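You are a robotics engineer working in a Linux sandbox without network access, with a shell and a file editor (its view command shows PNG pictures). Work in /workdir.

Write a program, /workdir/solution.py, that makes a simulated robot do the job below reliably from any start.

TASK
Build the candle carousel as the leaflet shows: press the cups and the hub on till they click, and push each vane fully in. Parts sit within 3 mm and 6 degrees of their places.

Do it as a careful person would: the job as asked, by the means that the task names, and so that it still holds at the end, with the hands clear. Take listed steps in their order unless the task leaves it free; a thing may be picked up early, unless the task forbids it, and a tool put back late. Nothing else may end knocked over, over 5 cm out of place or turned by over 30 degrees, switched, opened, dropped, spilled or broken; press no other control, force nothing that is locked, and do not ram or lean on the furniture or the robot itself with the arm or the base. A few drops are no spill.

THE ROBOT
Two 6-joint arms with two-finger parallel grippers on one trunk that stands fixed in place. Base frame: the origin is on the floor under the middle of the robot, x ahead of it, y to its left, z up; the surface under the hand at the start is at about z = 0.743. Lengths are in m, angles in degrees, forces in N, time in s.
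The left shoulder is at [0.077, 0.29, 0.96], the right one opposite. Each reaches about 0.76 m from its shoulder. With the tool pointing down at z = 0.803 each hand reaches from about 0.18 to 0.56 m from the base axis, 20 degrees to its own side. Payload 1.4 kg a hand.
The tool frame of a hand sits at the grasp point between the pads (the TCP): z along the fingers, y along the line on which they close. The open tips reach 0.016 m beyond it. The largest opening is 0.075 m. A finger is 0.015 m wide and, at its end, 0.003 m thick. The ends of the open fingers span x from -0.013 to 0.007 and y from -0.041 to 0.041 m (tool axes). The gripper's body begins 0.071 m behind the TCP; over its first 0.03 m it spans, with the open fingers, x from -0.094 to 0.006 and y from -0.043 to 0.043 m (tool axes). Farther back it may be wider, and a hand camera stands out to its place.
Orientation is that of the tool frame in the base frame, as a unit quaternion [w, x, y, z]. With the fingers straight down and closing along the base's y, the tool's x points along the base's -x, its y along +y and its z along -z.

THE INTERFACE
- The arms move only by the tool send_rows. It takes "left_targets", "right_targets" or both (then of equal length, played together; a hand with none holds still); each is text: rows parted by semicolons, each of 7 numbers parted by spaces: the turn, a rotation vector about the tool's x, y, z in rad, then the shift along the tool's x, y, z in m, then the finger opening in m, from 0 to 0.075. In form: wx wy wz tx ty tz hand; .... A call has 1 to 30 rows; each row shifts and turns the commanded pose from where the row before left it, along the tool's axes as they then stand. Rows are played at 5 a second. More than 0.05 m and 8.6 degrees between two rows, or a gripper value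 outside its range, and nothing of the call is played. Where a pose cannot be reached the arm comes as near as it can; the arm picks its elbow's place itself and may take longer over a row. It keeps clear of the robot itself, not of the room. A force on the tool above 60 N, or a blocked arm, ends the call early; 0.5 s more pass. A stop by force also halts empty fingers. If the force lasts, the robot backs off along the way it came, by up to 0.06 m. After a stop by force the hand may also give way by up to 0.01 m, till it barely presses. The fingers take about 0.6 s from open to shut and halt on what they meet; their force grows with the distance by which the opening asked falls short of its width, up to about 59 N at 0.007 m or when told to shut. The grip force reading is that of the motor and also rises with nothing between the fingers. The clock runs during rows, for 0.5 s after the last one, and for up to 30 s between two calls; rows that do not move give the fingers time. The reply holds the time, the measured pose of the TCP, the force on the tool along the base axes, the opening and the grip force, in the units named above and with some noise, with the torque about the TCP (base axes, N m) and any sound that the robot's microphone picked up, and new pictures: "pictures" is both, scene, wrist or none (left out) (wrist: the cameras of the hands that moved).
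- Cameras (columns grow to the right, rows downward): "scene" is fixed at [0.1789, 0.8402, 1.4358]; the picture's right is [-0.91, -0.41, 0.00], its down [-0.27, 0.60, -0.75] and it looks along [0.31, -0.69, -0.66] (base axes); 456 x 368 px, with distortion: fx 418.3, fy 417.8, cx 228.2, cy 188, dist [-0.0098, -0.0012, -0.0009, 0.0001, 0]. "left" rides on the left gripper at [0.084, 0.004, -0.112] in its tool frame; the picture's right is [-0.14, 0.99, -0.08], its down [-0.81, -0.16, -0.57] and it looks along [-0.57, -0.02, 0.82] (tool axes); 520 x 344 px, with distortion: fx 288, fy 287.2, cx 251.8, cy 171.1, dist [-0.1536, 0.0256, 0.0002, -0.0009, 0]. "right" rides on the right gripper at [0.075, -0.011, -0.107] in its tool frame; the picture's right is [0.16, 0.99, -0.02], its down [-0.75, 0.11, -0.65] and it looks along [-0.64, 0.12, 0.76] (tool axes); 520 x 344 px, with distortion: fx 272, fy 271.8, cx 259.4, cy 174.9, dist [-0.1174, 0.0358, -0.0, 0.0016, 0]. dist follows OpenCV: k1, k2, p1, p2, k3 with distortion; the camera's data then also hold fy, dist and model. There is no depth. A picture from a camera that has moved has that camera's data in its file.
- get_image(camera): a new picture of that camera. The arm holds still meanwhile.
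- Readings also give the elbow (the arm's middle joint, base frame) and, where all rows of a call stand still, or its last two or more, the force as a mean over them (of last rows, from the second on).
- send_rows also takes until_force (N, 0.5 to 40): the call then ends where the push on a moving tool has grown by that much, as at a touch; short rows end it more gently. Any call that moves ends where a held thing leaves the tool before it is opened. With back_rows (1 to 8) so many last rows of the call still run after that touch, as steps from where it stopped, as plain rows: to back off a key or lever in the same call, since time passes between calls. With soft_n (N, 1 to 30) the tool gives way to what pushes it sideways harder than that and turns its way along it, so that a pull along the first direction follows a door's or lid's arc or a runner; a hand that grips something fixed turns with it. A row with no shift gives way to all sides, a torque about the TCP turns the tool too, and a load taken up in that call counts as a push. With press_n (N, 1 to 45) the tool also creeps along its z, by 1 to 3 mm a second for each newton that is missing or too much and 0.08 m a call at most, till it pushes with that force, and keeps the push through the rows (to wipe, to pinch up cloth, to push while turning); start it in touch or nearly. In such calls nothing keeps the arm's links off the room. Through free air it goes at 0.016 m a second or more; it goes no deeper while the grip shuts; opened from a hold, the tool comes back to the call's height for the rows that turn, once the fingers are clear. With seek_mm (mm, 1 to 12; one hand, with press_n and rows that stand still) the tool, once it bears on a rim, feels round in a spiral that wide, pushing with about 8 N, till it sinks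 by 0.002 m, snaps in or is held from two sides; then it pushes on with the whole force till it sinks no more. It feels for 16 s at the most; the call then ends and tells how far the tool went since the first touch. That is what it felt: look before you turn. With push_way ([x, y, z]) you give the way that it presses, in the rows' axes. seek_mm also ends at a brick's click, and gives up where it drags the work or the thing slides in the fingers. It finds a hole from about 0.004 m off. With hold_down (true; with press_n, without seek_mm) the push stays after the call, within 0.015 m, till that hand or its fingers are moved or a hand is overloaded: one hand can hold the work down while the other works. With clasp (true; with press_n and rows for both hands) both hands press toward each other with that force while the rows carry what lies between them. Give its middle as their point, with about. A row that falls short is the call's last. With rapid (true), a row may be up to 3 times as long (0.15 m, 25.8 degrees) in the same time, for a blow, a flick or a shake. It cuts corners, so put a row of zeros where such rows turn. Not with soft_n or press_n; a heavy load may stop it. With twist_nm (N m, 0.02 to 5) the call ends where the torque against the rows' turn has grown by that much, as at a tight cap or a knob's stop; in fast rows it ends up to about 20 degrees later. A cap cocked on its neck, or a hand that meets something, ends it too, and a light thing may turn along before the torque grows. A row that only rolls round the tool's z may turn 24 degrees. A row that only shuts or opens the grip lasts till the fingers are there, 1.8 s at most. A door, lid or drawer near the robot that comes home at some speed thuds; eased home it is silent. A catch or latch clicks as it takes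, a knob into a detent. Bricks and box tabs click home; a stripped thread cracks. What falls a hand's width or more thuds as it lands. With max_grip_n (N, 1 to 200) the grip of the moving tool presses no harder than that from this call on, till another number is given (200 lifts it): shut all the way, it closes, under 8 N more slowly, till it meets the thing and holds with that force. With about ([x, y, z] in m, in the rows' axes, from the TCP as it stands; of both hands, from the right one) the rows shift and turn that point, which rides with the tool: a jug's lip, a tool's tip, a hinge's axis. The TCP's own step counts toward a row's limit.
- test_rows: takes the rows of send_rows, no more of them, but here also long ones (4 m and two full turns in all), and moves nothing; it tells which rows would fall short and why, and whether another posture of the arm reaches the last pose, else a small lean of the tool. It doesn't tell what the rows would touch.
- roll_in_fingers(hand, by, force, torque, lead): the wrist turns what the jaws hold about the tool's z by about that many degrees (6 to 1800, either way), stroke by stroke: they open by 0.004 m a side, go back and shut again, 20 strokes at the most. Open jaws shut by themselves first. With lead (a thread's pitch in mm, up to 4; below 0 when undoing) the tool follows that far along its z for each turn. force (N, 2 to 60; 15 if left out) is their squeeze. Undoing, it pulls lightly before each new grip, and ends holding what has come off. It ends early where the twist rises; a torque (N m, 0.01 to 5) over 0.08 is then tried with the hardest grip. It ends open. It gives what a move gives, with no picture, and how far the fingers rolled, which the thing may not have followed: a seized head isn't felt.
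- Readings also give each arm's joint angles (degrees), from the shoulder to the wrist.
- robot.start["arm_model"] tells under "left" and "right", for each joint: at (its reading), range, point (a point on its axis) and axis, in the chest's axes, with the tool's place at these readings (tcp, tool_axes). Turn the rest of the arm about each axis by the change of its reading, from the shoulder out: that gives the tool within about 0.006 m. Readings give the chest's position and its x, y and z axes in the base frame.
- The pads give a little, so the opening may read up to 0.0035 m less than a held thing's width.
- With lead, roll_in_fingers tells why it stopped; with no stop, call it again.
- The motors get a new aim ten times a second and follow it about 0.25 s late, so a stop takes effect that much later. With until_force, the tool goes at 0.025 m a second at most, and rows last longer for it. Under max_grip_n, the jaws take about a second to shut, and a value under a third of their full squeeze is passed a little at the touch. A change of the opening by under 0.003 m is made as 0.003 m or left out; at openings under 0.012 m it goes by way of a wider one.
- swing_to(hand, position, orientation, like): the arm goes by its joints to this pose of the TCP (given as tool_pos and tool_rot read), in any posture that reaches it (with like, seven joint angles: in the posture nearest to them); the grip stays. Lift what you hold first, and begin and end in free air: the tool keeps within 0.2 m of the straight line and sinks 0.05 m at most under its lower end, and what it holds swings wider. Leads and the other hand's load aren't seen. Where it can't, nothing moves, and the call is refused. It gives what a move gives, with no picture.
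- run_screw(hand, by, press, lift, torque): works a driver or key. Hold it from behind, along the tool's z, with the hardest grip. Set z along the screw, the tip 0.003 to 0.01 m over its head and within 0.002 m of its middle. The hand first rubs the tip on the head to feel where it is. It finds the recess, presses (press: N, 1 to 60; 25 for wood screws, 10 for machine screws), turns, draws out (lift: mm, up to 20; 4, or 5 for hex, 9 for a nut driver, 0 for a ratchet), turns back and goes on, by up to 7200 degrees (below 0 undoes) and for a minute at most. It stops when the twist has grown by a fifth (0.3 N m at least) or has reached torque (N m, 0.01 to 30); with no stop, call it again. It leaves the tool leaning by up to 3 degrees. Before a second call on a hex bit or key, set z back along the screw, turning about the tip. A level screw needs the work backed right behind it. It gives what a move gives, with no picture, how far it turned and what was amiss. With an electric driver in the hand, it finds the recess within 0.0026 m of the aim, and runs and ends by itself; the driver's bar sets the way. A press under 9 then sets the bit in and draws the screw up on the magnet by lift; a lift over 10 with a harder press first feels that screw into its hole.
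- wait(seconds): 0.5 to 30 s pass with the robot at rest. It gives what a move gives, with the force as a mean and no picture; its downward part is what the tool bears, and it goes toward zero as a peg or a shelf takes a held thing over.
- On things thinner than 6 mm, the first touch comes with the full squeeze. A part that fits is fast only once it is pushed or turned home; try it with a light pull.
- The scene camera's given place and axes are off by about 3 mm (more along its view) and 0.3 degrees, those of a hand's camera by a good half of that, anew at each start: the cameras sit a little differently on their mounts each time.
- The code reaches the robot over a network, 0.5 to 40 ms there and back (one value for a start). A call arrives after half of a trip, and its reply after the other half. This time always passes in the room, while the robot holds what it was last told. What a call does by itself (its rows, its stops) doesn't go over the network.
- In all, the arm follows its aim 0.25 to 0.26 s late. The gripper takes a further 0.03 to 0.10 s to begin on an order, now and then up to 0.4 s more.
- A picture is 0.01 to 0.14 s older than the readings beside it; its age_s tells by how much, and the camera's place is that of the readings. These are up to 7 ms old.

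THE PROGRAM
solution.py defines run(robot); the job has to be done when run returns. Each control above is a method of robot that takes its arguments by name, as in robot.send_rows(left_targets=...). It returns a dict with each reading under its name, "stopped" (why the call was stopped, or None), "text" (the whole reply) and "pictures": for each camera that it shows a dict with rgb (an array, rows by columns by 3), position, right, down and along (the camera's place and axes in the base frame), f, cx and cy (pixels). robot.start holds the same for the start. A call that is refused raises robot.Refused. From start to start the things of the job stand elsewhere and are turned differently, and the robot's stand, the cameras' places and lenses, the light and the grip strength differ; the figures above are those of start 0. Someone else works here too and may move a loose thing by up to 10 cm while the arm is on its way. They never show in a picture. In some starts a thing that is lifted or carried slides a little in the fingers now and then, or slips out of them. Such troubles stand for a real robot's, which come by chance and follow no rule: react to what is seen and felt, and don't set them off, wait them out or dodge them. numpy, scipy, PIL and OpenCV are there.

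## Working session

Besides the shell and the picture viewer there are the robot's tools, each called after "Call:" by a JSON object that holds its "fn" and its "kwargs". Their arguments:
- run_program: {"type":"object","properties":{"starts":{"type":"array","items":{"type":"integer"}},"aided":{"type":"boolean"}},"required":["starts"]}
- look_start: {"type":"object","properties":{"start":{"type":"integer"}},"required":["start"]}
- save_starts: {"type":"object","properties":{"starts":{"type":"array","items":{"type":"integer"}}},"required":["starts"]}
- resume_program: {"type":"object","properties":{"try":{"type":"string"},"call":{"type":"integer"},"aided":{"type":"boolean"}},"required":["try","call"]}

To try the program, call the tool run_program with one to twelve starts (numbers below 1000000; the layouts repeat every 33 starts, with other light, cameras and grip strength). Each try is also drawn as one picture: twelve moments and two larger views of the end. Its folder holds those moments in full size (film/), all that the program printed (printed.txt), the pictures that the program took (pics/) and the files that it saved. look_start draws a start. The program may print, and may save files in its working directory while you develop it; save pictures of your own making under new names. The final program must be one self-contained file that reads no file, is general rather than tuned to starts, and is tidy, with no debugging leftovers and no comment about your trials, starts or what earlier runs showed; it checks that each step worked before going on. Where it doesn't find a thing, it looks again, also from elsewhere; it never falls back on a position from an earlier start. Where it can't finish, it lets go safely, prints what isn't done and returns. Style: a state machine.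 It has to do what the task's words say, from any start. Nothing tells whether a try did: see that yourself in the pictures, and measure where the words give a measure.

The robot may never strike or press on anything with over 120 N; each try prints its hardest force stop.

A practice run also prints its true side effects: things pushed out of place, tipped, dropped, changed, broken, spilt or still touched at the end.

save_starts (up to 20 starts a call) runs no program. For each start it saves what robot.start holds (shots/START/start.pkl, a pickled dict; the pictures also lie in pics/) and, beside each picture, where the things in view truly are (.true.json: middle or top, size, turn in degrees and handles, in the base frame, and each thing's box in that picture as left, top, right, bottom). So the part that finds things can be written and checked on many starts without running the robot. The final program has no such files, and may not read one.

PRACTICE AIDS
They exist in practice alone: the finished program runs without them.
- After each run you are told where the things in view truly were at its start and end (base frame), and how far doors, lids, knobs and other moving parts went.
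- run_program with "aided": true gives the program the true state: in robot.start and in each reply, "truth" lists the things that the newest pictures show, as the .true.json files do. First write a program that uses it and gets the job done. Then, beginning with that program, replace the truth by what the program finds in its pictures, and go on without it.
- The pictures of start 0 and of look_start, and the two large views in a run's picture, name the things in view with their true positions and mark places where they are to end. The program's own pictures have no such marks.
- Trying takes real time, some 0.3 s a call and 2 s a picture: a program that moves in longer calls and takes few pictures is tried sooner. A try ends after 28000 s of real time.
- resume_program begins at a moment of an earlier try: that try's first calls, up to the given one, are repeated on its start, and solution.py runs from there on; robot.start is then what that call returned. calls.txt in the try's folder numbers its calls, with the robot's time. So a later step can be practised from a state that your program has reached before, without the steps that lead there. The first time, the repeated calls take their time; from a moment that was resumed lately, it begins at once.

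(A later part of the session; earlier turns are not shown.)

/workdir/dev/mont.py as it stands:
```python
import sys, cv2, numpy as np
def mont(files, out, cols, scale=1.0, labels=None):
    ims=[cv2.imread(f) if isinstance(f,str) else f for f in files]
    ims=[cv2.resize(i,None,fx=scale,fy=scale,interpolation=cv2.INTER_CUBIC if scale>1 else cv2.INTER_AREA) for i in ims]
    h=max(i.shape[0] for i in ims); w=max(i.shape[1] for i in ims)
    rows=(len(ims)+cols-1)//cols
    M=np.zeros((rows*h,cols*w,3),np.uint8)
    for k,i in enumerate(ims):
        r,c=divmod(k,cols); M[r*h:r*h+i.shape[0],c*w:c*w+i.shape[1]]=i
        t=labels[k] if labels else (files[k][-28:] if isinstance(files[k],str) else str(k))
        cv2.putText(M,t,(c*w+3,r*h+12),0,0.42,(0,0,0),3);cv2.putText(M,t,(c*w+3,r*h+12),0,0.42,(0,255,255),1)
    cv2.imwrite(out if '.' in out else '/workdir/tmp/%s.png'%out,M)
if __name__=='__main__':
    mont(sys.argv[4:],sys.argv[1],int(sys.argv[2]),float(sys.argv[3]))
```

```bash
cd /workdir && cat src/i_task.py
```

```text
# ---------------------------------------------------------------------------
# The state machine. Each state is a method that returns the next state.
# ---------------------------------------------------------------------------

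PATIENCE = 10
MOST_JOBS = 110
MOST_TOURS = 4
MOST_AUDITS = 4


class Builder:
    def __init__(self, robot):
        self.bench = Bench(robot)
        self.planner = Planner(self.bench)
        self.job, self.arm, self.part = None, None, None
        self.seat, self.spin, self.watched = None, None, []
        self.setbacks, self.jobs, self.misses, self.tours, self.audits = 0, 0, 0, 0, 0
        self.slack, self.unclicked = [], []

    def run(self):
        state = self.survey
        while state:
            try:
                state = state()
            except Setback as setback:
                print(f"Setback in '{state.__name__}': {setback}")
                self.setbacks += 1
                state = None if state == self.finish else self.recover if self.setbacks < PATIENCE + 3 else self.finish
        undone = [f"{count} x {kind} not fitted" for kind, count in self.bench.undone().items()]
        undone += [f"a {part.kind} is not fully home" for part in self.unclicked + self.slack]
        print(f"Not done: {', '.join(undone)}." if undone else "The carousel is built.")

    def go_on(self):
        return self.carry if self.arm and self.arm.held else self.choose

    # Looking and choosing

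    def survey(self):
        bench = self.bench
        self.tours += 1
        if self.tours > MOST_TOURS:
            self.setbacks = max(self.setbacks, PATIENCE)
            return self.go_on()
        overview = Overview(bench.tour(8 * DEG * (self.tours > 1)))
        if bench.foot:
            bench.find_foot(overview)
        else:
            bench.get_bearings(overview)
        if not bench.foot or bench.foot in bench.astray():
            return self.survey
        for kind, fitting in FITTINGS.items():
            while len(bench.all(kind)) < fitting.count and bench.trace(kind, overview):
                pass
        bench.unseen_height = 0.0
        return self.go_on()

    def search(self):
        """Find a part that is not where it was, with the hands kept above it wherever it may be."""
        bench, part, views = self.bench, self.bench.astray()[0], []
        place = np.array([*part.middle()[:2], bench.table])
        bench.unseen_height = np.ptp(np.concatenate([member.skin() for member in part.family()])[:, 2])
        if part is bench.foot:
            self.planner.site = None
        else:
            bench.parts.remove(part)
        for arm in bench.arms:
            bench.rise(arm, max(bench.table + bench.unseen_height + 0.05 - arm.tool[2, 3], 0))
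        for arm in bench.nearest_arms(place):
            views += bench.look_around(arm, place, 0.3, (60, 60, 60))
            overview = Overview(views, place[:2] - 0.25, place[:2] + 0.25)
            bench.miss(part)
            if bench.find_foot(overview) if part is bench.foot else bench.trace(part.kind, overview):
                bench.unseen_height = 0.0
                return self.search if bench.astray() else self.go_on()
        return self.survey

    def choose(self):
        bench = self.bench
        kind = next(iter(bench.undone()), None)
        self.jobs += 1
        if self.jobs > MOST_JOBS or self.setbacks >= PATIENCE:
            return self.finish
        if bench.astray():
            return self.search
        if not kind and not self.slack:
            return self.audit
        self.planner.whim = min(0.3 * self.setbacks, 1.0)
        self.job = self.planner.prod(self.slack) if self.slack and self.audits <= MOST_AUDITS else None
        if not self.job and not bench.loose(kind):
            return self.survey if kind else self.finish
        self.job = self.job or self.planner.next_job(kind)
        if not self.job:
            bench.miss(bench.loose(kind)[0])
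            raise Setback(f"no way to fit a {kind}")
        self.arm, self.part = self.job.arm, self.job.part
        self.seat, self.misses, self.watched = self.job.goal if self.job.manner == "carry" else None, 0, []
        return self.prod if self.job.manner == "prod" else self.approach

    # Taking and moving a part

    def approach(self):
        bench, arm, part, grip = self.bench, self.arm, self.part, self.job.grip
        bench.rest(arm.other)
        arm.spread()
        views = bench.look_at(arm, (part.pose @ grip.tool)[:3, 3], distance=0.22) if not part.seat else []
        bench.confirm(part, views, 4)
        arm.opening = grip.opening
        bench.move(arm, part.pose @ grip.tool @ BACK)
        views.append(bench.look(arm))
        bench.confirm(part, views, 3)
        arm.glide(part.pose @ grip.tool @ between(np.eye(4), BACK, 0.4))
        views.append(arm.look())
        bench.confirm(part, views, 2)
        arm.settle(part.pose @ grip.tool)
        return self.rake if self.job.manner == "rake" else self.grasp

    def grasp(self):
        arm, part = self.arm, self.part
        if self.job.grip.sink:
            arm.glide(nudged(part.pose @ self.job.grip.tool, -self.job.grip.sink * EZ), 2 * MM)
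        arm.shut(self.job.grip.squeeze)
        if not -5.5 * MM < arm.width - self.job.grip.width < 4 * MM or self.empty():
            self.bench.miss(part)
            raise Setback(f"the fingers did not close on the {part.kind} as they should")
        arm.held, arm.hold = part, inverse(arm.tool) @ part.pose
        return self.lift if self.job.manner == "carry" else self.slide

    def empty(self):
        return self.arm.width < 0.3 * self.job.grip.width

    def slide(self):
        arm = self.arm
        arm.follow(arm.calibration.posture(line(self.part.pose, self.job.goal, 6 * MM) @ inverse(arm.hold))[0])
        arm.settle(self.job.goal @ inverse(arm.hold), 2 * MM, 3)
        return self.release

    def rake(self):
        stroke, end = self.job.goal
        goal = nudged(self.arm.tool, stroke + HOOK_ROOM * unit(stroke))
        self.arm.glide(nudged(goal, 8 * MM * unit(stroke)), 5 * MM)
        self.part.pose = end
        return self.release

    def prod(self):
        bench, arm, vane, start = self.bench, self.arm, self.part, self.part.pose @ self.job.grip.tool
        self.slack.remove(vane)
        bench.rest(arm.other)
        arm.opening = 0.0
        bench.move(arm, start @ BACK)
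        arm.settle(start, 2 * MM)
        arm.glide(nudged(start, self.job.goal), 1.5 * MM)
        arm.glide(nudged(start, self.job.goal + 15 * MM * vane.seat.outward), 1.5 * MM)
        vane.pose = vane.seat.pose
        self.withdraw(arm)
        return self.choose if self.slack else self.audit

    def lift(self):
        self.arm.glide(nudged(self.arm.tool, 20 * MM * EZ), 6 * MM)
        self.bench.rise(self.arm, 0.07)
        return self.carry

    def check_hold(self, views):
        """See how the part sits in the fingers; it may have slid or turned between the pads."""
        arm, part = self.arm, self.part
        if self.empty():
            raise Setback(f"the {part.kind} has left the fingers")
        trials = []
        for shift, doubt in ((0, 2), (0, 6), (-18, 6), (-36, 6)):
            trial = Part(part.kind, nudged(part.pose, shift * MM * EZ), part.scale)
            ways = freedoms((doubt, 1.5, doubt), (1.5, doubt, 1.5), axes=arm.tool[:3, :3])
            trials.append((0.04 * len(trials) - fit({trial: ways}, views, self.bench.besides(part))[0], trial))
        part.pose = cheapest(trials).pose
        arm.hold = inverse(arm.tool) @ part.pose

    def carry(self):
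        bench, arm, part = self.bench, self.arm, self.part
        self.check_hold([bench.look(arm)])
        bench.rest(arm.other)
        space, grips = bench.space(arm), [self.job.grip._replace(tool=inverse(arm.hold), cost=0)]
        cost, _, self.spin = seating(space, self.seat, grips)
        if cost >= NEVER or self.misses > 3 or self.setbacks >= PATIENCE:
            ways = [(extra, berth, *seating(space, berth, grips)) for extra, berth in self.planner.berths(part, arm, arm)]
            way = cheapest((extra + cost, (berth, spin)) for extra, berth, cost, _, spin in ways)
            if not way:
                raise Setback(f"no place for the {part.kind}")
            self.seat, self.spin = way
        else:
            bench.check()
        bench.move(arm, self.over_seat(self.seat.depth + HOVER))
        return self.sight if self.seat.base else self.set_down

    def set_down(self):
        self.check_hold([self.arm.look()])
        self.arm.settle(self.over_seat(10 * MM), 2 * MM)
        self.arm.glide(self.over_seat(-3 * MM), 2 * MM)
        return self.release

    # Fitting it

    def over_seat(self, out):
        """The tool's pose with the part this far out of its seat."""
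        return nudged(self.seat.pose @ self.spin, out * self.seat.outward) @ inverse(self.arm.hold)

    def way_left(self):
        return self.seat.way_left(self.part)

    def sight(self):
        bench, arm, base = self.bench, self.arm, self.seat.base
        views = [bench.look(arm)]
        bench.check()
        watching = bench.look_at(arm.other, self.seat.entrance, views + self.watched[-1:], 0.17, 25 * DEG)
        self.watched += watching
        views += watching
        self.check_hold(views)
        if base.kind == "hub" or self.part.kind == "fir":
            follow_turn(base, views, bench.besides(base))
        if fit({base: freedoms((3, 3, 2), (0, 0, 2))}, views, bench.besides(base), 1.5 * MM)[0] < 0.3:
            bench.miss(base)
        bench.check()
        return self.align

    def measure(self, doubt):
        """Fit the part and its base to the pictures of both hands. Tells how well the worse of them shows."""
        arm, part = self.arm, self.part
        views = [arm.look()] + ([arm.other.look()] if self.watched else [])
        ways = {self.seat.base: freedoms((doubt, doubt, 1), (0, 0, doubt)), part: freedoms([doubt] * 3, [doubt] * 3)}
        scores = fit(ways, views, self.bench.parts + self.bench.arms, 1.5 * MM)
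        arm.hold = inverse(arm.tool) @ part.pose if arm.held else arm.hold
        return min(scores)

    def align(self):
        for clearance in (12, 5, 4, 4):
            self.arm.settle(self.over_seat(self.seat.depth + clearance * MM), (0.6 + 0.1 * clearance) * MM, 3)
            expected = self.part.place - self.seat.mouth
            if self.measure(1.5) < 0.25:
                raise Setback(f"the {self.part.kind} does not show over its seat")
            if clearance < 10 and length(self.part.place - self.seat.mouth - expected) < 1.2 * MM:
                break
        self.arm.settle(self.over_seat(self.seat.depth + 3 * MM), 0.6 * MM)
        self.arm.sounds = ""
        return self.insert_vane if self.part.kind == "vane" else self.insert

    def insert(self):
        out = self.seat.depth + 3 * MM
        while out > 0 and self.way_left() < out + 3 * MM:
            out -= 2 * MM if out > self.seat.depth - 4 * MM else min(6 * MM, out)
            self.arm.glide(self.over_seat(out), 2 * MM)
        return self.press

    def is_home(self):
        if FITTINGS[self.part.kind].clicks:
            return "snap" in self.arm.sounds or "click" in self.arm.sounds
        return self.way_left() < 2.5 * MM

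    def work_in(self, force):
        """Push on the part, and rock it if that is not enough. Tells how far it went."""
        arm, before = self.arm, self.way_left()
        steady = min(force, arm.lasting_push(arm.posture))
        surge = np.interp(range(10), (3, 5, 6, 8), (steady, force, force, steady))
        for forces, rocking in (([steady] * 3, 0), (surge, 0.3 if force > 7 else 0.15), ([steady] * 2, 0)):
            arm.push(self.over_seat(max(self.way_left() + GIVE * steady, 0)), forces, rocking)
            if self.is_home() and not rocking:
                break
        return before - self.way_left()

    def press(self):
        if FITTINGS[self.part.kind].clicks:
            self.watched = []
            self.bench.rest(self.arm.other)
        for force in (5, 12, 20, 28, 35, 42, 48, 54) if FITTINGS[self.part.kind].clicks else (4, 7):
            while self.work_in(force) > 5 * MM and not self.is_home():
                pass
            if self.is_home():
                self.arm.ease()
                return self.release
        self.arm.ease()
        return self.back_out

    def insert_vane(self):
        for out in (self.seat.depth - 7 * MM, -3 * MM):
            self.arm.glide(self.over_seat(out), 1.5 * MM)
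            self.measure(3)
            if self.way_left() > max(out, 0) + 5 * MM:
                return self.back_out
        self.arm.glide(self.over_seat(self.way_left() + MM), 1.5 * MM)
        return self.release

    def back_out(self):
        """Draw the part out for a new try. One that is wedged on its pin would lift the work, so it is pressed again."""
        seat = self.seat
        print(f"The {self.part.kind} did not go home; trying again.")
        self.misses += 1
        if FITTINGS[seat.kind].clicks and self.way_left() < seat.depth + MM:
            self.measure(2)
            if length((self.part.place - seat.mouth)[:2]) < 3 * MM:
                return self.press if self.misses < 4 else self.release
        self.arm.glide(nudged(self.arm.tool, (seat.depth + HOVER - self.way_left()) * seat.outward), 2 * MM)
        return self.sight if self.misses < 4 else self.carry

    def release(self):
        self.let_go(self.arm)
        return self.inspect if self.seat and self.seat.base else self.review

    def let_go(self, arm):
        arm.held = None
        if arm.opening == 0 and arm.width > 2 * MM:
            arm.fingers(arm.width + min(self.job.grip.room + MM, 14 * MM))
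        self.withdraw(arm)

    def withdraw(self, arm):
        for share in (1, 0.6, 0.3):
            away = arm.tool @ between(np.eye(4), BACK, share)
            if arm.reaches(away, 0):
                arm.glide(away, 6 * MM)
                return

    # Checking

    def review(self):
        """See where a part has come to stand that was set down, slid or turned."""
        bench, arm, part = self.bench, self.arm, self.part
        if self.seat:
            part.pose, part.shifts = self.seat.pose @ self.spin, part.shifts + 1
        views = [arm.look()]
        arm.spread()
        views += bench.look_at(arm, part.middle(), views, 0.22, 35 * DEG)
        follow_turn(part, views, bench.parts)
        bench.confirm(part, views, 4)
        return self.choose

    def inspect(self):
        """See whether the part has stayed in its seat with the fingers off it."""
        part, seat = self.part, self.seat
        part.pose = seat.pose @ self.spin
        if self.measure(2.5) < 0.3:
            self.bench.miss(part)
            raise Setback(f"the {part.kind} did not stay in its place")
        if self.way_left() > 4 * MM and part.kind in ("candle", "spindle", "fir") and self.misses < 4:
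            return self.regrip
        part.seat, seat.part, part.pose = seat, part, seat.pose @ self.spin
        self.unclicked += [] if self.is_home() else [part]
        self.setbacks, self.tours, self.audits = 0, 1, 0
        print(f"A {part.kind} is fitted.")
        return self.audit if part.kind == "vane" and len(seat.base.riders()) > 2 else self.choose

    def regrip(self):
        arm = self.arm
        arm.settle(self.part.pose @ inverse(arm.hold))
        arm.shut(self.job.grip.squeeze)
        arm.held = self.part
        return self.back_out

    def audit(self):
        """Look the whole carousel over. The vanes sit loosely, and work on the others may have shaken them outward."""
        bench, views = self.bench, []
        hub = bench.all("hub")[0]
        for arm in bench.arms:
            views += bench.look_around(arm, hub.place - 0.03 * EZ, 0.3, (70, 35))
        at = hub.pose
        follow_turn(hub.seat.base, views, bench.parts)
        hub.pose = at
        follow_turn(hub, views, bench.parts)
        for part in hub.riders() + [part for part in bench.all("candle") + bench.all("fir") if part.seat]:
            if (follow_creep(part, views, bench.parts) if part.kind == "vane" else bench.likeness(part, views)) < 0.3:
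                bench.unseat(part)
        ways = {vane: freedoms((2, 1, 1), (1, 1, 1), axes=vane.pose[:3, :3]) for vane in hub.riders()}
        fit({hub: freedoms((2, 2, 1.5), (0.5, 0.5, 1)), **ways}, views, bench.parts)
        self.slack = [vane for vane in ways if vane.seat.way_left(vane) > (8 if bench.undone() else 2) * MM]
        self.audits += 1
        bench.check()
        return self.choose if bench.undone() or self.slack else self.finish

    # Setbacks and the end

    def recover(self):
        bench, arm = self.bench, self.arm
        for each in bench.arms:
            each.relax()
        if arm and arm.held and self.empty():
            bench.miss(arm.held)
            arm.held = None
        if arm and arm.held and self.seat:
            if self.seat.base and length(self.part.place - self.seat.mouth) < self.seat.depth + 15 * MM:
                return self.back_out
            self.misses += 1
            bench.rise(arm, HOVER)
        elif arm:
            self.arm = None
            self.let_go(arm)
        return self.survey if not bench.foot else self.search if bench.astray() else self.go_on()

    def finish(self):
        for arm in self.bench.arms:
            if arm.held:
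                arm.relax()
                self.let_go(arm)
        for arm in self.bench.arms:
            self.bench.rest(arm)


def run(robot):
    Builder(robot).run()
```

```bash
cd /workdir && cat dev/hook.py dev/x5.py dev/ed.py dev/lib.py
```

```text
import pickle, time, sys, traceback
np.set_printoptions(precision=1, suppress=True, linewidth=200)
OUT = open('dev.txt', 'w'); VF = open('views.pkl', 'wb'); NOW = dict(t=0, calls=0, views=0)
def say(*a): _print(*a, file=OUT, flush=True)
_print = print
def print(*a): _print(*a); say('##', *a)
def snapshot(B): return [(p.kind, p.pose, p.scale, p.seat and (B.parts.index(p.seat.base), p.seat.base.seats.index(p.seat))) for p in B.parts]
def vanes(T):
    T = T.get('things') if isinstance(T, dict) else T
    if not T: return
    at = lambda t: np.array(t['centre']) * 1000
    c = [at(t) for t in T if 'hub' in t['name']] or [at(t) for t in T if 'spindle' in t['name']]; V = [at(t) - c[0] for t in T if c and 'vane' in t['name'] and at(t)[2] > 900 and length((at(t) - c[0])[:2]) < 85]
    if len(V) >= 4:
        for _ in range(3):
            V = np.array(V); h = np.arctan2(V[:, 1], V[:, 0]); r = length(V[:, :2]); e = wrap(h - h[0], 60 * DEG)
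            V = V - [*np.linalg.lstsq(np.c_[-np.sin(h), np.cos(h), r], e * r, rcond=None)[0][:2], 0]
        V = list(V)
    if V: say('      true vanes t%.0f' % NOW['t'], 'hub' * any('hub' in t['name'] for t in T), *['%.0f:%.1f' % (heading(v) / DEG, length(v[:2]) - 65.6 * NOW['B'].bench.scale) for v in sorted(V, key=heading)])
def look(self):
    self.stay(1); r = self.robot.get_image(camera=self.side); v = View(r['pictures'][self.side], self); v.truth = r.get('truth'); vanes(v.truth); v.number = NOW['views']; NOW['views'] += 1; NOW['calls'] += 1
    d = {k: x for k, x in v.__dict__.items() if k not in ('colour', 'free', 'calibration', 'rgb')}; d['side'] = self.side; d['parts'] = snapshot(NOW['B'].bench)
    d['other'] = (self.other.tool, self.other.width); pickle.dump(d, VF); VF.flush(); return v
Arm.look = look
_call = Arm._call
def call(self, name, **a):
    r = _call(self, name, **a); NOW['t'] = r['time_s']; NOW['calls'] += 1
    odd = {k: v for k, v in r.items() if k not in self.robot.start and 'mean' not in k and 'allow' not in k and k not in ('truth', 'stops so far')}
    if odd: say('   !!', r['time_s'], odd)
    return r
Arm._call = call
_fit = fit
def fit(doubts, views, *a, **k):
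    who = sys._getframe(1).f_code.co_name; before = [p.pose for p in doubts]; s = _fit(doubts, views, *a, **k)
    if who in ('confirm', 'measure', 'sight', 'check_hold', 'audit', 'follow_creep') or (who == 'likeness' and s[0] < 0.36 and sys._getframe(3).f_code.co_name in ('confirm', 'look')) or (who == 'find_standing' and NOW['views'] > 28):
        say('      fit', who, [v.number for v in views], *['%s %.2f %s %s' % (p.kind, x, (p.pose - b)[:3, 3] * 1000, rotvec_of(p.pose @ inverse(b)) / DEG) for p, b, x in zip(doubts, before, s)])
    return s
_push = Arm.push
def push(self, at, forces, rocking=0.0):
    _push(self, at, forces, rocking); say('      push %.0f %.1f left %.1f' % (max(forces), rocking, NOW['B'].way_left() * 1000), self.force)
Arm.push = push
_follow_turn = follow_turn
def follow_turn(part, views, others):
    b = part.pose; _follow_turn(part, views, others)
    if part.seats: say('      turn', part.kind, '%.1f' % (rotvec_of(part.pose @ inverse(b))[2] / DEG))
def wrap_state(name):
    f = getattr(Builder, name)
    def g(self):
        NOW['B'] = self; B = self.bench
        if name == 'choose':
            pickle.dump(dict(parts=snapshot(B), cals={a.side: a.calibration.values for a in B.arms}, site=self.planner.site, **{k: getattr(B, k) for k in ('clutter', 'table', 'scale', 'borders', 'rails')}), open('state_%d.pkl' % NOW['calls'], 'wb'))
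        n = f(self); x = ''
        if name == 'choose' and n in (self.approach, self.prod):
            j = self.job; T = j.part.pose @ j.grip.tool; G = j.goal.pose if j.manner == 'carry' else T if j.manner == 'prod' else j.goal[1] if j.manner == 'rake' else j.goal
            x = 'JOB %s %s %s %s -> %s%s pitch %.0f cost %.1f' % (j.manner, j.arm.side, j.part.kind, j.part.place * 1000, G[:3, 3] * 1000, ' turn %.0f' % (rotvec_of(G @ inverse(j.part.pose))[2] / DEG) if j.manner == 'slide' else '', np.arccos(np.clip(-T[2, 2], -1, 1)) / DEG, j.grip.cost)
        elif name == 'grasp': x = 'width %.1f of %.1f' % (self.arm.width * 1000, self.job.grip.width * 1000)
        elif name == 'approach': x = 'miss %s' % ((inverse(self.part.pose @ self.job.grip.tool) @ self.arm.tool)[:3, 3] * 1000)
        elif name == 'audit': x = str(np.array([p.seat.way_left(p) for p in B.all('vane') if p.seat]) * 1000) + str(np.array([heading(p.seat.outward) for p in B.all('vane') if p.seat]) / DEG)
        elif name in ('search', 'survey'): x = 'parts %d' % len(B.parts)
        elif name == 'carry': D = self.arm.hold @ self.job.grip.tool; x = 'hold %s %s' % ((carry(D, PINCH) - PINCH) * 1000, rotvec_of(D) / DEG)
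        elif name in ('sight', 'align', 'insert', 'press', 'insert_vane'): x = rel(self)
        say(('' if name == 'choose' else '  ') + name, 't%.0f c%d' % (NOW['t'], NOW['calls']), x); return n
    g.__name__ = name; setattr(Builder, name, g)
def rel(b):
    S = b.seat.pose @ b.spin; D = inverse(S) @ b.part.pose; R = np.eye(3) if b.part.kind == 'vane' else S[:3, :3]
    return 'rel %s %s' % (R @ D[:3, 3] * 1000, R @ rotvec_of(D) / DEG)
_measure = Builder.measure
def measure(self, *a): s = _measure(self, *a); say('    seen', rel(self)); return s
Builder.measure = measure
for name in 'survey search choose approach grasp slide lift carry set_down sight align insert press insert_vane back_out release review inspect recover finish audit rake prod regrip'.split():
    if hasattr(Builder, name): wrap_state(name)
def resume(robot, path):
    S = pickle.load(open('/workdir/runs/' + path, 'rb')); robot.start['pictures'] = {s: robot.get_image(camera=s)['pictures'][s] for s in SIDES}; b = NOW['B'] = Builder(robot); B = b.bench
    for A in B.arms: A.calibration.adopt(S['cals'][A.side]); A.opening = min(A.width, WIDE_OPEN)
    B.parts = [Part(*p[:3]) for p in S['parts']]; b.planner.site = S['site']; b.tours = 1; B.foot = B.all('foot')[0]; B.unseen_height = 0.0
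    for p, q in zip(B.parts, S['parts']):
        if q[3]: p.seat = B.parts[q[3][0]].seats[q[3][1]]; p.seat.part = p
    for k in ('clutter', 'table', 'scale', 'borders', 'rails'): setattr(B, k, S[k])
    survey = b.survey
    def first(): b.survey = survey; return b.choose
    b.survey = first; return b

LOG = open('settle.pkl', 'wb')
_follow = Arm.follow
def follow(self, postures, *a):
    before = self.angles; _follow(self, postures, *a)
    pickle.dump((sys._getframe(1).f_code.co_name, sys._getframe(2).f_code.co_name, self.side, self.held and self.held.kind, len(postures), before, posture_for(self.side, self.aim)[0], self.angles, postures[-1] - self.posture, self.trim), LOG); LOG.flush()
Arm.follow = follow
def sway(b, F, A):
    at = b.over_seat(b.seat.depth); u = ring(b.arm.bearing(b.part.place) + 90 * DEG); P = []
    for s in (1, -1): b.arm.rub(at, -F * EZ, np.outer(np.linspace(0 if s > 0 else -1, 1, 4 if s > 0 else 7)[1:], s * A * MM * u)); P.append(b.part.place)
    b.arm.rub(at, -F * EZ, np.zeros((2, 3)))
    return (P[0] - P[1]) @ u / MM
_insert = Builder.insert
def insert(self):
    arm, seat = self.arm, self.seat; rnd = np.random.default_rng(NOW['calls']); base, hold = seat.base.pose, arm.hold
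    for off, F, rub in [(0, 2, 0), (4, 2, 0), (2, 1.5, 1), (2.5, 2, 1), (3, 1.5, 1), (3.5, 2, 1), (7, 1.5, 0)]:
        a = rnd.uniform(0, 7) if rub else arm.bearing(self.part.place); seat.base.pose = nudged(base, ring(a, off * MM)); arm.hold = hold
        arm.settle(self.over_seat(seat.depth + 3 * MM), 0.6 * MM); arm.glide(self.over_seat(seat.depth - 4 * MM), 1.5 * MM); p0 = self.part.place - (seat.mouth - ring(a, off * MM))
        if rub: arm.rub(self.over_seat(seat.depth), -F * EZ, strokes(12 * MM))
        p1 = self.part.place - (seat.mouth - ring(a, off * MM)); s = sway(self, F, 10); p2 = self.part.place - (seat.mouth - ring(a, off * MM))
        say('TRIAL', arm.side, off, F, rub, p0 / MM, p1 / MM, 'sway %.1f' % s, p2 / MM)
        seat.base.pose = base; arm.glide(nudged(arm.tool, 8 * MM * EZ), 3 * MM)
    arm.settle(self.over_seat(seat.depth + 3 * MM), 0.6 * MM); self.measure(1.5); arm.settle(self.over_seat(seat.depth + 3 * MM), 0.6 * MM)
    return _insert(self)
Builder.insert = insert
_choose = Builder.choose
def choose(self):
    NOW['B'] = self
    return None if self.bench.undone().get('cup', 0) <= 2 else _choose(self)
Builder.choose = choose
def sub(f,a,b):
    f='/workdir/src/'+[n for n in __import__('os').listdir('/workdir/src') if n.startswith(f+'_')][0]
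    s=open(f).read(); assert s.count(a)==1,(f,a,s.count(a)); open(f,'w').write(s.replace(a,b))
def cut(f,a,b,new):
    """replace from the start of a up to (not including) b; b=None: to the end"""
    f='/workdir/src/'+[n for n in __import__('os').listdir('/workdir/src') if n.startswith(f+'_')][0]
    s=open(f).read(); assert s.count(a)==1,(f,a,s.count(a)); i=s.index(a); j=len(s) if b is None else s.index(b,i+1); open(f,'w').write(s[:i]+new+s[j:])
import glob, pickle, sys, time, json
for f in sorted(glob.glob('/workdir/src/*.py')): exec(compile(open(f).read(), f, 'exec'))
from mont import mont
np.set_printoptions(precision=2, suppress=True, linewidth=200)
class FakeArm: pass
def read_tool(r, side):
    q = r[side + '_tool_rot']; return pose(r[side + '_tool_pos'], Rotation.from_quat(q[1:] + q[:1]).as_rotvec())
def old_views(run, cals, tags=('cal',)):
    V = []; prev = {s: np.zeros(6) for s in SIDES}
    for tag, side, cp, cR, r in pickle.load(open(f'/workdir/runs/{run}/log.pkl', 'rb')):
        if side is None or side + '_tool_pos' not in r: continue
        a = FakeArm(); a.read_tool = read_tool(r, side); a.angles = posture_for(side, a.read_tool)[0]; a.play = np.clip((a.angles - prev[side]) / 0.005, -1, 1); prev[side] = a.angles
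        if tag in tags and r['pictures']:
            a.width = r[side + '_gripper_width']; a.calibration = cals[side]
            v = View(r['pictures'][side], a); v.truth = r.get('truth'); v.side = side; V.append(v)
    return V
def truth(s): return json.load(open(f'/workdir/shots/{s}/pics/000_scene.true.json'))['things']
def plane_image(v, origin, right, up, x0, x1, y0, y1, res, grid=None):
    X, Y = np.meshgrid(np.arange(x0, x1, res), np.arange(y1, y0, -res))
    uv = v.project(origin + X[..., None] * right + Y[..., None] * up).astype(np.float32)
    im = cv2.remap(v.rgb, uv, None, cv2.INTER_CUBIC)[..., ::-1].copy()
    if grid:
        for x in np.arange(np.ceil(x0 / grid), x1 / grid):
            for y in np.arange(np.ceil(y0 / grid), y1 / grid):
                cv2.circle(im, (int(round((x * grid - x0) / res)), int(round((y1 - y * grid) / res))), 2 if x == 0 or y == 0 else 1, (255, 255, 0) if (x % 2 == 0 and y % 2 == 0) else (255, 0, 0), -1)
    return im
def overlay(v, parts, others=(), crop=None, zoom=3, size=None):
    im = cv2.resize(v.rgb[..., ::-1], None, fx=zoom, fy=zoom, interpolation=cv2.INTER_CUBIC); allp = []
    for p in parts:
        px = outline_of(p, v, [*parts, *others])[1]; allp.append(px)
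        for q in (px + 0.5) * zoom - 0.5: cv2.circle(im, tuple(np.round(q * 16).astype(int)), 14, (255, 255, 0), -1, cv2.LINE_AA, 4)
    if crop and len(allp[0]):
        a = np.maximum(allp[0].min(0) - crop, 0).astype(int) * zoom; b = (allp[0].max(0) + crop).astype(int) * zoom; im = im[a[1]:b[1], a[0]:b[0]]
    if size: s = min(size[0] / im.shape[1], size[1] / im.shape[0]); im = cv2.resize(im, None, fx=s, fy=s, interpolation=cv2.INTER_AREA if s < 1 else cv2.INTER_CUBIC)
    return im[::-1, ::-1].copy()
def load_cals(s):
    cal = pickle.load(open('/workdir/tmp/cal2.pkl', 'rb')); cals = {k: Calibration(k) for k in SIDES}
    for k in SIDES: cals[k].adopt(cal[s][k])
    return cals
def load(run):
    D = pickle.load(open(f'/workdir/runs/{run}/dev.pkl', 'rb')); cals = {k: Calibration(k) for k in SIDES}
    for k in SIDES: cals[k].adopt(D['cals'][k])
    class Lazy(dict):
        def __len__(s): return len(D['views'])
        def __missing__(s, i):
            v = View.__new__(View); v.__dict__.update(D['views'][i]); v.calibration = cals[v.side]
            v.colour = np.sqrt(cv2.GaussianBlur(v.rgb.astype(np.float32) ** 2, (0, 0), 0.7)); v.locate(); v.free = v._beside_hand(); s[i] = v; return v
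    D['calibrations'] = cals
    return Lazy(), D
class FakeRobot:
    class Refused(Exception): pass
    def __init__(self, s):
        self.start = pickle.load(open(f'/workdir/shots/{s}/start.pkl', 'rb')); self.T = {k: read_tool(self.start, k) for k in SIDES}; self.w = {k: .075 for k in SIDES}; self.rows = 0
    def reply(self):
        r = dict(self.start)
        for k, T in self.T.items():
            x, y, z, w = Rotation.from_matrix(T[:3, :3]).as_quat(); r[k + '_tool_pos'] = list(T[:3, 3]); r[k + '_tool_rot'] = [w, x, y, z]; r[k + '_gripper_width'] = self.w[k]
        return r
    def swing_to(self, **k): return self.reply()
    def send_rows(self, **a):
        for k in SIDES:
            for row in a.get(k + '_targets', '').split(';'):
                if row: v = np.array(row.split(), float); self.T[k] = self.T[k] @ pose(v[3:6], v[:3]); self.w[k] = v[6]; self.rows += 1
        return self.reply()
def fake_bench(s):
    S = pickle.load(open(f'/workdir/tmp/scene{s}.pkl', 'rb')); B = Bench(FakeRobot(s))
    for A in B.arms: A.calibration.adopt(S['cals'][A.side])
    B.parts = [Part(*p) for p in S['parts']]; B.foot = B.parts[0]; B.unseen_height = 0; B.table = B.parts[0].place[2]; B.scale = B.parts[0].scale
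    for A in B.arms: B.rest(A)
    return B
def scene(run):
    s = int(run.split('start')[1]); V, D = load(run); S = pickle.load(open(f'/workdir/tmp/scene{s}.pkl', 'rb'))
    for k in SIDES: D['calibrations'][k].adopt(S['cals'][k])
    return [V[i] for i in range(min(len(V), 28))], [Part(*p) for p in S['parts']], S
class Run:
    """Views of a run made with dev/hook.py: R[i] is a View with .parts as believed before it was taken."""
    def __init__(s, run):
        s.dir = f'/workdir/runs/{run}'; s.meta = []; f = open(s.dir + '/views.pkl', 'rb')
        while True:
            try: s.meta.append(pickle.load(f))
            except EOFError: break
        s.files = sorted(glob.glob(s.dir + '/pics/*.png'), key=lambda p: int(p.split('/')[-1].split('_')[0]))
        st = sorted(glob.glob(s.dir + '/state_*.pkl'), key=lambda p: int(p.split('_')[-1][:-4])); s.S = pickle.load(open(st[0], 'rb')) if st else None
        s.cals = {k: Calibration(k) for k in SIDES}
        if st:
            for k in SIDES: s.cals[k].adopt(s.S['cals'][k])
        s.cache = {}
    def __len__(s): return len(s.meta)
    def __getitem__(s, i):
        if isinstance(i, slice): return [s[k] for k in range(*i.indices(len(s)))]
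        if i not in s.cache:
            v = View.__new__(View); v.__dict__.update(s.meta[i]); v.calibration = s.cals[v.side]
            v.rgb = cv2.imdecode(v.png, 1) if hasattr(v, 'png') else cv2.imread(s.files[i + len(s.files) - len(s.meta)])[..., ::-1].copy()
            v.colour = np.sqrt(cv2.GaussianBlur(v.rgb.astype(np.float32) ** 2, (0, 0), 0.7))
            if i < 28: v.locate()
            v.free = v._beside_hand(); s.cache[i] = v
        return s.cache[i]
    def parts(s, i): return parts_of(s.meta[i]['parts'])
def parts_of(snap):
    P = [Part(*p[:3]) for p in snap]
    for p, q in zip(P, snap):
        if q[3]: p.seat = P[q[3][0]].seats[q[3][1]]; p.seat.part = p
    return P
class OtherHand:
    def __init__(s, views): s.views = views
    def hides(s, points, eye):
        v = min(s.views, key=lambda v: length(v.eye - eye)); return hand_hides(*v.other, points, eye)
def crop(v, P, half, parts=(), others=(), size=380, camera=None):
    if camera is not None: v = copy.copy(v); v.camera = camera
    c = v.project(P); h = half * MM / length(v.eye - P) * v.focal[0]; z = size / 2 / h
    im = cv2.warpAffine(v.rgb[..., ::-1], np.array([[z, 0, size / 2 - z * c[0]], [0, z, size / 2 - z * c[1]]]), (size, size), flags=cv2.INTER_CUBIC)
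    for p in parts:
        for q in (outline_of(p, v, [*parts, *others], 2)[1] - c) * z + size / 2: cv2.circle(im, tuple(np.round(q * 16).astype(int)), 14, (255, 255, 0), -1, cv2.LINE_AA, 4)
    return im[::-1, ::-1].copy()
def fit_views(*a, **k):
    """fit, also giving the views with their adjusted cameras"""
    made = []; old = copy.copy
    def spy(x): y = old(x); made.append(y); return y
    copy.copy = spy
    try: return fit(*a, **k), made
    finally: copy.copy = old
```

```bash
cd /workdir && cat src/f_find.py; cat dev/x4.py
```

```text
# ---------------------------------------------------------------------------
# Finding parts: pictures are laid onto levels above the table, where only
# the colours and edges that truly lie at that height agree between them.
# ---------------------------------------------------------------------------

CELL = 2 * MM
RAIL_HEIGHT = 14 * MM
RAILS = np.array([23, 83]) * MM


class Overview:
    def __init__(self, views, low=(0.14, -0.66), high=(0.86, 0.74)):
        self.views, self.low = views, np.array(low)
        self.coarse = np.ceil((np.array(high) - low) / (4 * CELL)).astype(int)
        self.levels = {}

    def level(self, height):
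        """Edges (their direction doubled, as complex numbers) at a height, and how red, green and brassy it is there."""
        if height not in self.levels:
            cells = (np.moveaxis(np.indices(self.coarse), 0, -1) * 4 + 1.5) * CELL + self.low
            points = np.dstack([cells, np.full(self.coarse, height)])
            sums, total = 0, 0.3
            for view in self.views:
                near = np.minimum(0.4 / length(points - view.eye), 1) ** 3 * unit(view.eye - points)[..., 2]
                sight = cv2.resize(np.dstack([view.project(points), near]).astype(np.float32), None, fx=4, fy=4)
                colour = sample(view.colour, sight[..., :2])
                weight = sight[..., 2] * (sample(view.free, sight[..., :2]) > 7)
                down, across = np.gradient(colour, axis=(0, 1))
                edges = ((down + 1j * across) ** 2).sum(2)
                sums = sums + weight * np.array([edges / (abs(edges) + 60), np.clip(redness(colour) / 0.15 - 2.2, 0, 1),
                                                 np.clip(greenness(colour) / 0.1 - 0.5, 0, 1), np.clip(yellowness(colour) / 0.12 - 1, 0, 1)])
                total = total + weight
            self.levels[height] = sums / total
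        return self.levels[height][0], *self.levels[height][1:].real

    def outline_votes(self, corners, height, blur=0.6):
        """How well a flat outline lies on edges, for each place of its origin."""
        half = int(length(corners).max() / CELL + 3 * blur) + 2
        kernel = np.zeros((2 * half + 1,) * 2, complex)
        for a, b in zip(corners, np.roll(corners, -1, 0)):
            cells = np.round(half - np.linspace(a, b, 100)[:, :2] / CELL).astype(int)
            np.add.at(kernel, tuple(cells.T), -np.exp(-2j * heading(b - a)) * length(b - a))
        kernel = ndimage.gaussian_filter(kernel / abs(kernel).sum(), blur)
        return signal.fftconvolve(self.level(height)[0], kernel, "same").real

    def guesses(self, kind, floor, scale, lying=False):
        """Places at which a part of this kind may stand or lie at this height, the likeliest first."""
        def circle(radius, height, blur=0.6):
            return self.outline_votes(turned((radius, 0)) * MM * scale, floor + height * MM * scale, blur)

        def colour(channel, *heights):
            votes = [ndimage.gaussian_filter(self.level(floor + height * MM * scale)[channel], 2.5) for height in heights]
            return np.min(votes, 0)

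        yaws = None
        if kind == "vane":
            outline = np.array([(x, y, 0) for x, y in (TAB + BLADE)[::2] + (TAB + BLADE)[::-2]]) * MM * scale
            turns = np.arange(0, 360, 5) * DEG
            votes = np.array([self.outline_votes(carry(turn(EZ, a), outline), floor + 4 * MM, 0.9) for a in turns], np.float32)
            votes, yaws, floor = votes.max(0), turns[votes.argmax(0)], floor + 2 * MM
        elif lying:
            votes = {"cup": lambda: circle(16, 14, 1.2) * colour(3, 14) * 1.5,
                     "candle": lambda: ndimage.gaussian_filter(colour(1, 9), 7) * 2,
                     "fir": lambda: ndimage.gaussian_filter(colour(2, 12), 4),
                     "hub": lambda: colour(1, 36)}[kind]()
        else:
            votes = {"foot": lambda: np.max([circle(radius, 14, 1.5) for radius in range(102, 124, 3)], 0),
                     "cup": lambda: (circle(18, 14) + circle(10, 28)) * colour(3, 14) / 2,
                     "spindle": lambda: circle(62, 8),
                     "candle": lambda: colour(1, 14, 28, 42),
                     "fir": lambda: colour(2, 28, 42),
                     "hub": lambda: colour(1, 42) - 0.5 * colour(1, 8)}[kind]()
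        peaks = np.argwhere((votes == ndimage.maximum_filter(votes, 15)) & (votes > 0.08))
        return [pose([*(self.low + peak * CELL), floor], EZ * (0 if yaws is None else yaws[tuple(peak)]))
                for peak in peaks[np.argsort(-votes[tuple(peaks.T)])]]


def find_turn(part, views, others=()):
    """Turn the foot, spindle or hub about its axis so that its studs, pegs or faces lie as the pictures show."""
    if part.kind == "hub":
        tries = [Part("hub", part.pose @ turn(EZ, a * DEG), part.scale) for a in (0, 15, 30, -15)]
        scores = [fit({hub: freedoms((2, 2, 1), (0, 0, 5))}, views, others)[0] for hub in tries]
        part.pose = tries[np.argmax(scores)].pose
    elif part.kind in ("foot", "spindle"):
        pins = (STUDS if part.kind == "foot" else PEGS) + (0, 0, 4)
        turns = np.arange(-180 / len(pins), 180 / len(pins)) * DEG
        points = part.point([carry(turn(EZ, a), pins * MM) for a in turns]).reshape(-1, 3)
        votes = np.zeros(len(turns))
        for view in views:
            pixels = view.project(points)
            seen = sample(view.free, pixels) > 5
            for other in others:
                seen &= ~other.hides(points, view.eye)
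            brass = np.where(seen, yellowness(sample(view.colour, pixels)), 1.0).reshape(len(turns), -1).T.ravel()
            brass = ndimage.white_tophat(brass, 15 if part.kind == "foot" else 25, mode="wrap")
            votes += (np.minimum(brass, 0.2).reshape(len(pins), -1).T * seen.reshape(len(turns), -1)).sum(1)
        part.pose = part.pose @ turn(EZ, turns[ndimage.gaussian_filter1d(votes, 1.5, mode="wrap").argmax()])


def likeness(kind, at, scale, views, others=()):
    """How well the pictures show a part of this kind in about this pose, from 0 to 1."""
    return fit({Part(kind, at, scale): freedoms((1, 1, 1), (1, 1, 1))}, views, others)[0]


def turn_by_rider(part, seat, views, others):
    """Turn the part so that the seat comes under the rider that shows best on its circle. Tells whether one showed."""
    radius = length((seat.pose[:3, 3] - part.place)[:2])
    circle = part.pose @ turn(EZ, np.arange(0, 2 * np.pi, 12 * MM / radius)) @ inverse(part.pose) @ seat.pose
    riders = [Part(seat.kind, at, part.scale) for at in circle]
    scores = [fit({rider: freedoms((1, 4, 1), axes=rider.pose[:3, :3])}, views, others)[0] for rider in riders]
    if max(scores) > 0.42:
        angle = heading(riders[np.argmax(scores)].place - part.place) - heading(seat.pose[:3, 3] - part.place)
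        part.pose = part.pose @ turn(EZ, wrap(angle, 2 * np.pi / FITTINGS[seat.kind].count))
    return max(scores) > 0.42


def follow_turn(part, views, others):
    """Find the turn of a part that carries others; their places tell its like sides apart."""
    others = [other for other in others if other not in part.family()]
    seats = [seat for seat in part.seats if len(FITTINGS[seat.kind].places) > 1]
    taken = np.array([seat.part is not None for seat in seats])
    if part.kind == "hub" or not taken.any() or not turn_by_rider(part, seats[0], views, [part, *others]):
        find_turn(part, views, others)
    if 0 < taken.sum() < len(seats):
        shown = np.array([likeness(seat.kind, seat.pose, part.scale, views, [part, *others]) for seat in seats])
        merits = [np.roll(taken, k) @ np.maximum(shown, 0.3) + 0.15 * (k == 0) for k in range(len(seats))]
        part.pose = part.pose @ turn(EZ, np.argmax(merits) * 2 * np.pi / len(seats))


def nearest_views(views, place, count=7):
    seeing = [view for view in views if sample(view.free, view.project(place + ring([0, 2, 4], 0.01))).max() > 8]
    return sorted(seeing, key=lambda view: length(view.eye - place))[:count]


def overlap(part, others):
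    tree = cKDTree(part.skin()[::5, :2])
    return any((tree.query(other.skin()[::9, :2], distance_upper_bound=3 * MM)[0] < 1).mean() > 0.3
               or (cKDTree(other.skin()[::3, :2]).query(part.middle()[:2])[0] < 4 * MM) for other in others)


def find_standing(kind, count, overview, floor, scale, known):
    """Up to count parts of a kind that stand at this height, apart from the known things."""
    found = []
    doubt = freedoms((6, 6, 7), growth=0.04) if scale is None else freedoms((2, 2, 1.5), (0, 0, 2 * (kind == "vane")))
    guesses = (Part(kind, at, scale or 1.0) for at in overview.guesses(kind, floor, scale or 1.0))
    for part in itertools.islice((part for part in guesses if not overlap(part, known)), count + 4):
        views = nearest_views(overview.views, part.middle())
        if kind != "hub":
            fit({part: doubt}, views, known)
        find_turn(part, views, known)
        found.append((fit({part: freedoms((1, 1, 1), (0, 0, 2), 0.01 * (scale is None))}, views, known)[0], part))
    chosen = []
    for score, part in sorted(found, key=lambda pair: -pair[0]):
        if score > 0.42 and len(chosen) < count and not overlap(part, chosen):
            chosen.append(part)
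    return chosen


def find_strayed(kind, overview, floor, scale, known, seats):
    """Where a part may have come to rest, in any of its ways, on the table, on other things or in a seat; the likeliest first."""
    def apart(part, others):
        return all(length((other.middle() - part.middle())[:2]) > 16 * MM for other in others if other.kind == kind)

    def score(part, count, *doubts):
        views = nearest_views(overview.views, part.middle(), count)
        shares = [fit({part: freedoms([doubt] * 3, [2 * doubt] * 3)}, views, known)[0] for doubt in doubts]
        return shares[-1] * (len(views) > 1 and apart(part, known))

    tries = [Part(kind, nudged(seat.pose, out * seat.outward), scale) for seat in seats for out in (0, 10 * MM)]
    for height, tilt in itertools.product(floor + np.array([0, 16, 32]) * MM, RESTING_TILTS[kind]):
        rest = resting_pose(kind, tilt * DEG, scale) if tilt else np.eye(4)
        places = (at for at in overview.guesses(kind, height, scale, tilt > 0) if apart(Part(kind, at @ rest, scale), known))
        yaws = np.arange(0, 360, 30) if tilt % 180 else (0, 20, 40) if kind == "hub" else (0,)
        tries += [Part(kind, at @ turn(EZ, yaw * DEG) @ rest, scale) for at in itertools.islice(places, 4) for yaw in yaws]
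    tries.sort(key=lambda part: -score(part, 3, 4))
    found = []
    for share, part in sorted(((score(part, 6, 3, 1), part) for part in tries[:10]), key=lambda pair: -pair[0]):
        if share > 0.42 and apart(part, found):
            if tilt_of(part.pose) < 6 * DEG:
                part.pose = pose(part.middle(), EZ * heading(part.pose[:3, 0])) @ pose(-SKINS[kind].mean(0) * scale)
            found.append(part)
    return found


def follow_creep(vane, views, others):
    """Find how far a fitted vane has crept out of its slot; it droops the more, the farther. Tells how well it shows."""
    seat, across = vane.seat, np.cross(EZ, vane.seat.outward)
    tries = [Part("vane", nudged(seat.pose, out * MM * seat.outward, across / (23 - out)), vane.scale) for out in (0, 4, 8, 12)]
    others = [other for other in others if other is not vane]
    shares = [fit({trial: freedoms((2.5, 1, 1), (2, 2, 2), axes=seat.pose[:3, :3])}, views, others)[0] for trial in tries]
    vane.pose = tries[np.argmax(shares)].pose
    return max(shares)

def truths(A):
    T = A.robot.get_image(camera='scene').get('truth'); return T.get('things') if isinstance(T, dict) else T
def one(b, vane, over, slope, run=8, only=None, rows=(1, 0)):
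    B = b.bench; PAR.update(over=over, slope=slope, run=run); options = []
    for arm in [only] if only else B.arms:
        prods, stroke = prods_of(vane); tools = vane.pose @ [prod.tool for prod in prods]
        costs = [prod.cost for prod in prods] + NEVER * ~arm.reaches(pose(stroke) @ tools)
        cost, number = easiest(B.space(arm, (), not only).load(0), tools, costs, 0 * EZ)
        options.append((cost, Job("prod", arm, vane, prods[number], stroke)))
    job = cheapest(options)
    if not job: return
    A = job.arm
    say('PROD', A.side, '%.0f' % (heading(vane.seat.outward) / DEG), 'left %.1f' % (vane.seat.way_left(vane) / MM))
    start = vane.pose @ job.grip.tool
    if not only: B.rest(A.other)
    A.opening = 0.0; B.move(A, start @ BACK); A.settle(start, 2 * MM)
    A.follow(A.calibration.posture(np.array([nudged(start, job.goal * k) if k else nudged(start, job.goal + 15 * MM * vane.seat.outward) for k in rows]))[0])
    b.withdraw(A); vanes(truths(A))
PAR = {}
def prods_of(vane):
    seat, run_up = vane.seat, vane.seat.way_left(vane) + PAR['run'] * MM
    way = PAR['slope'] * EZ - seat.outward
    start = pose(carry(seat.pose, 0.1 * vane.scale * EX) - 3 * MM * EZ - run_up * way, EZ * heading(seat.outward)) @ turn(EY, 4 * DEG)
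    prods = []
    for (point, normal), roll in itertools.product(FINGER_FACES, np.arange(-75, 46, 15) * DEG):
        face, across = pose(np.multiply(point, MM)), unit(np.cross(EZ, normal))
        face[:3, :3] = np.c_[-unit(np.array(normal)), across, unit(np.cross(across, normal))]
        prods.append(Grip(inverse(vane.pose) @ start @ turn(EX, -roll) @ inverse(face), 0.0, (roll + 0.2) ** 2, room=0.0))
    return prods, (run_up + PAR['over'] * MM) * way
def run(robot):
    b = resume(robot, '048_start106/state_1736.pkl'); B = b.bench; B.check = lambda: None; L, R = B.arms; hub = B.all('hub')[0]
    vanes(truths(L)); order = lambda: sorted(B.all('vane'), key=lambda v: wrap(heading(v.seat.outward) - 45 * DEG))
    for over, slope, rows in [(7, 0.5, (1, 1, 0)), (8, 0.3, (1, 0)), (5, 0.3, (0.6, 1, 0))]:
        say('ROUND', over, slope, rows)
        for v in order():
            try: one(b, v, over, slope, rows=rows)
            except Setback as e: say(e); L.relax(); R.relax()
        b.audit()
    for H in (L, R, L, R):
        say('HOLD', H.side)
        try:
            job = cheapest(b.planner.slide(hub, hub.pose, arms=[H])); job = job._replace(grip=job.grip._replace(squeeze=LIGHT_SQUEEZE)); b.job, b.arm, b.part, b.seat = job, H, hub, None
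            b.approach(); b.grasp(); H.held = None; say('gripped'); vanes(truths(H))
        except Setback as e: say(e); continue
        for v in order():
            try: one(b, v, 6, 0.3, only=H.other, rows=(1, 1, 0))
            except Setback as e: say(e); H.other.relax()
        try: B.rest(H.other)
        except Setback as e: say(e)
        b.let_go(H); say('released'); vanes(truths(H))
    b.audit()
    v = order()[0]; cost, grip, spin = seating(B.space(R, [v], True), v.seat, grips_of('vane', v.scale)); say('PULL', cost)
    B.rest(L); R.opening = grip.opening + 0.01; T = v.pose @ grip.tool @ pose(3 * MM * EZ); B.move(R, T @ BACK); R.settle(T); R.shut(20); say(R.width); vanes(truths(R))
    for k in (3, 6, 10, 0, -5):
        R.glide(nudged(T, k * MM * v.seat.outward), 1.5 * MM); say('pulled', k, (R.tool - T)[:3, 3] @ v.seat.outward / MM); vanes(truths(R))
    R.fingers(0.06); b.withdraw(R); vanes(truths(R))
    for w in order()[1:]:
        one(b, w, 6, 0.3, rows=(0.2, 0.4, 0.6, 0.8, 1, 1, 0.9, 0.8, 0))
```

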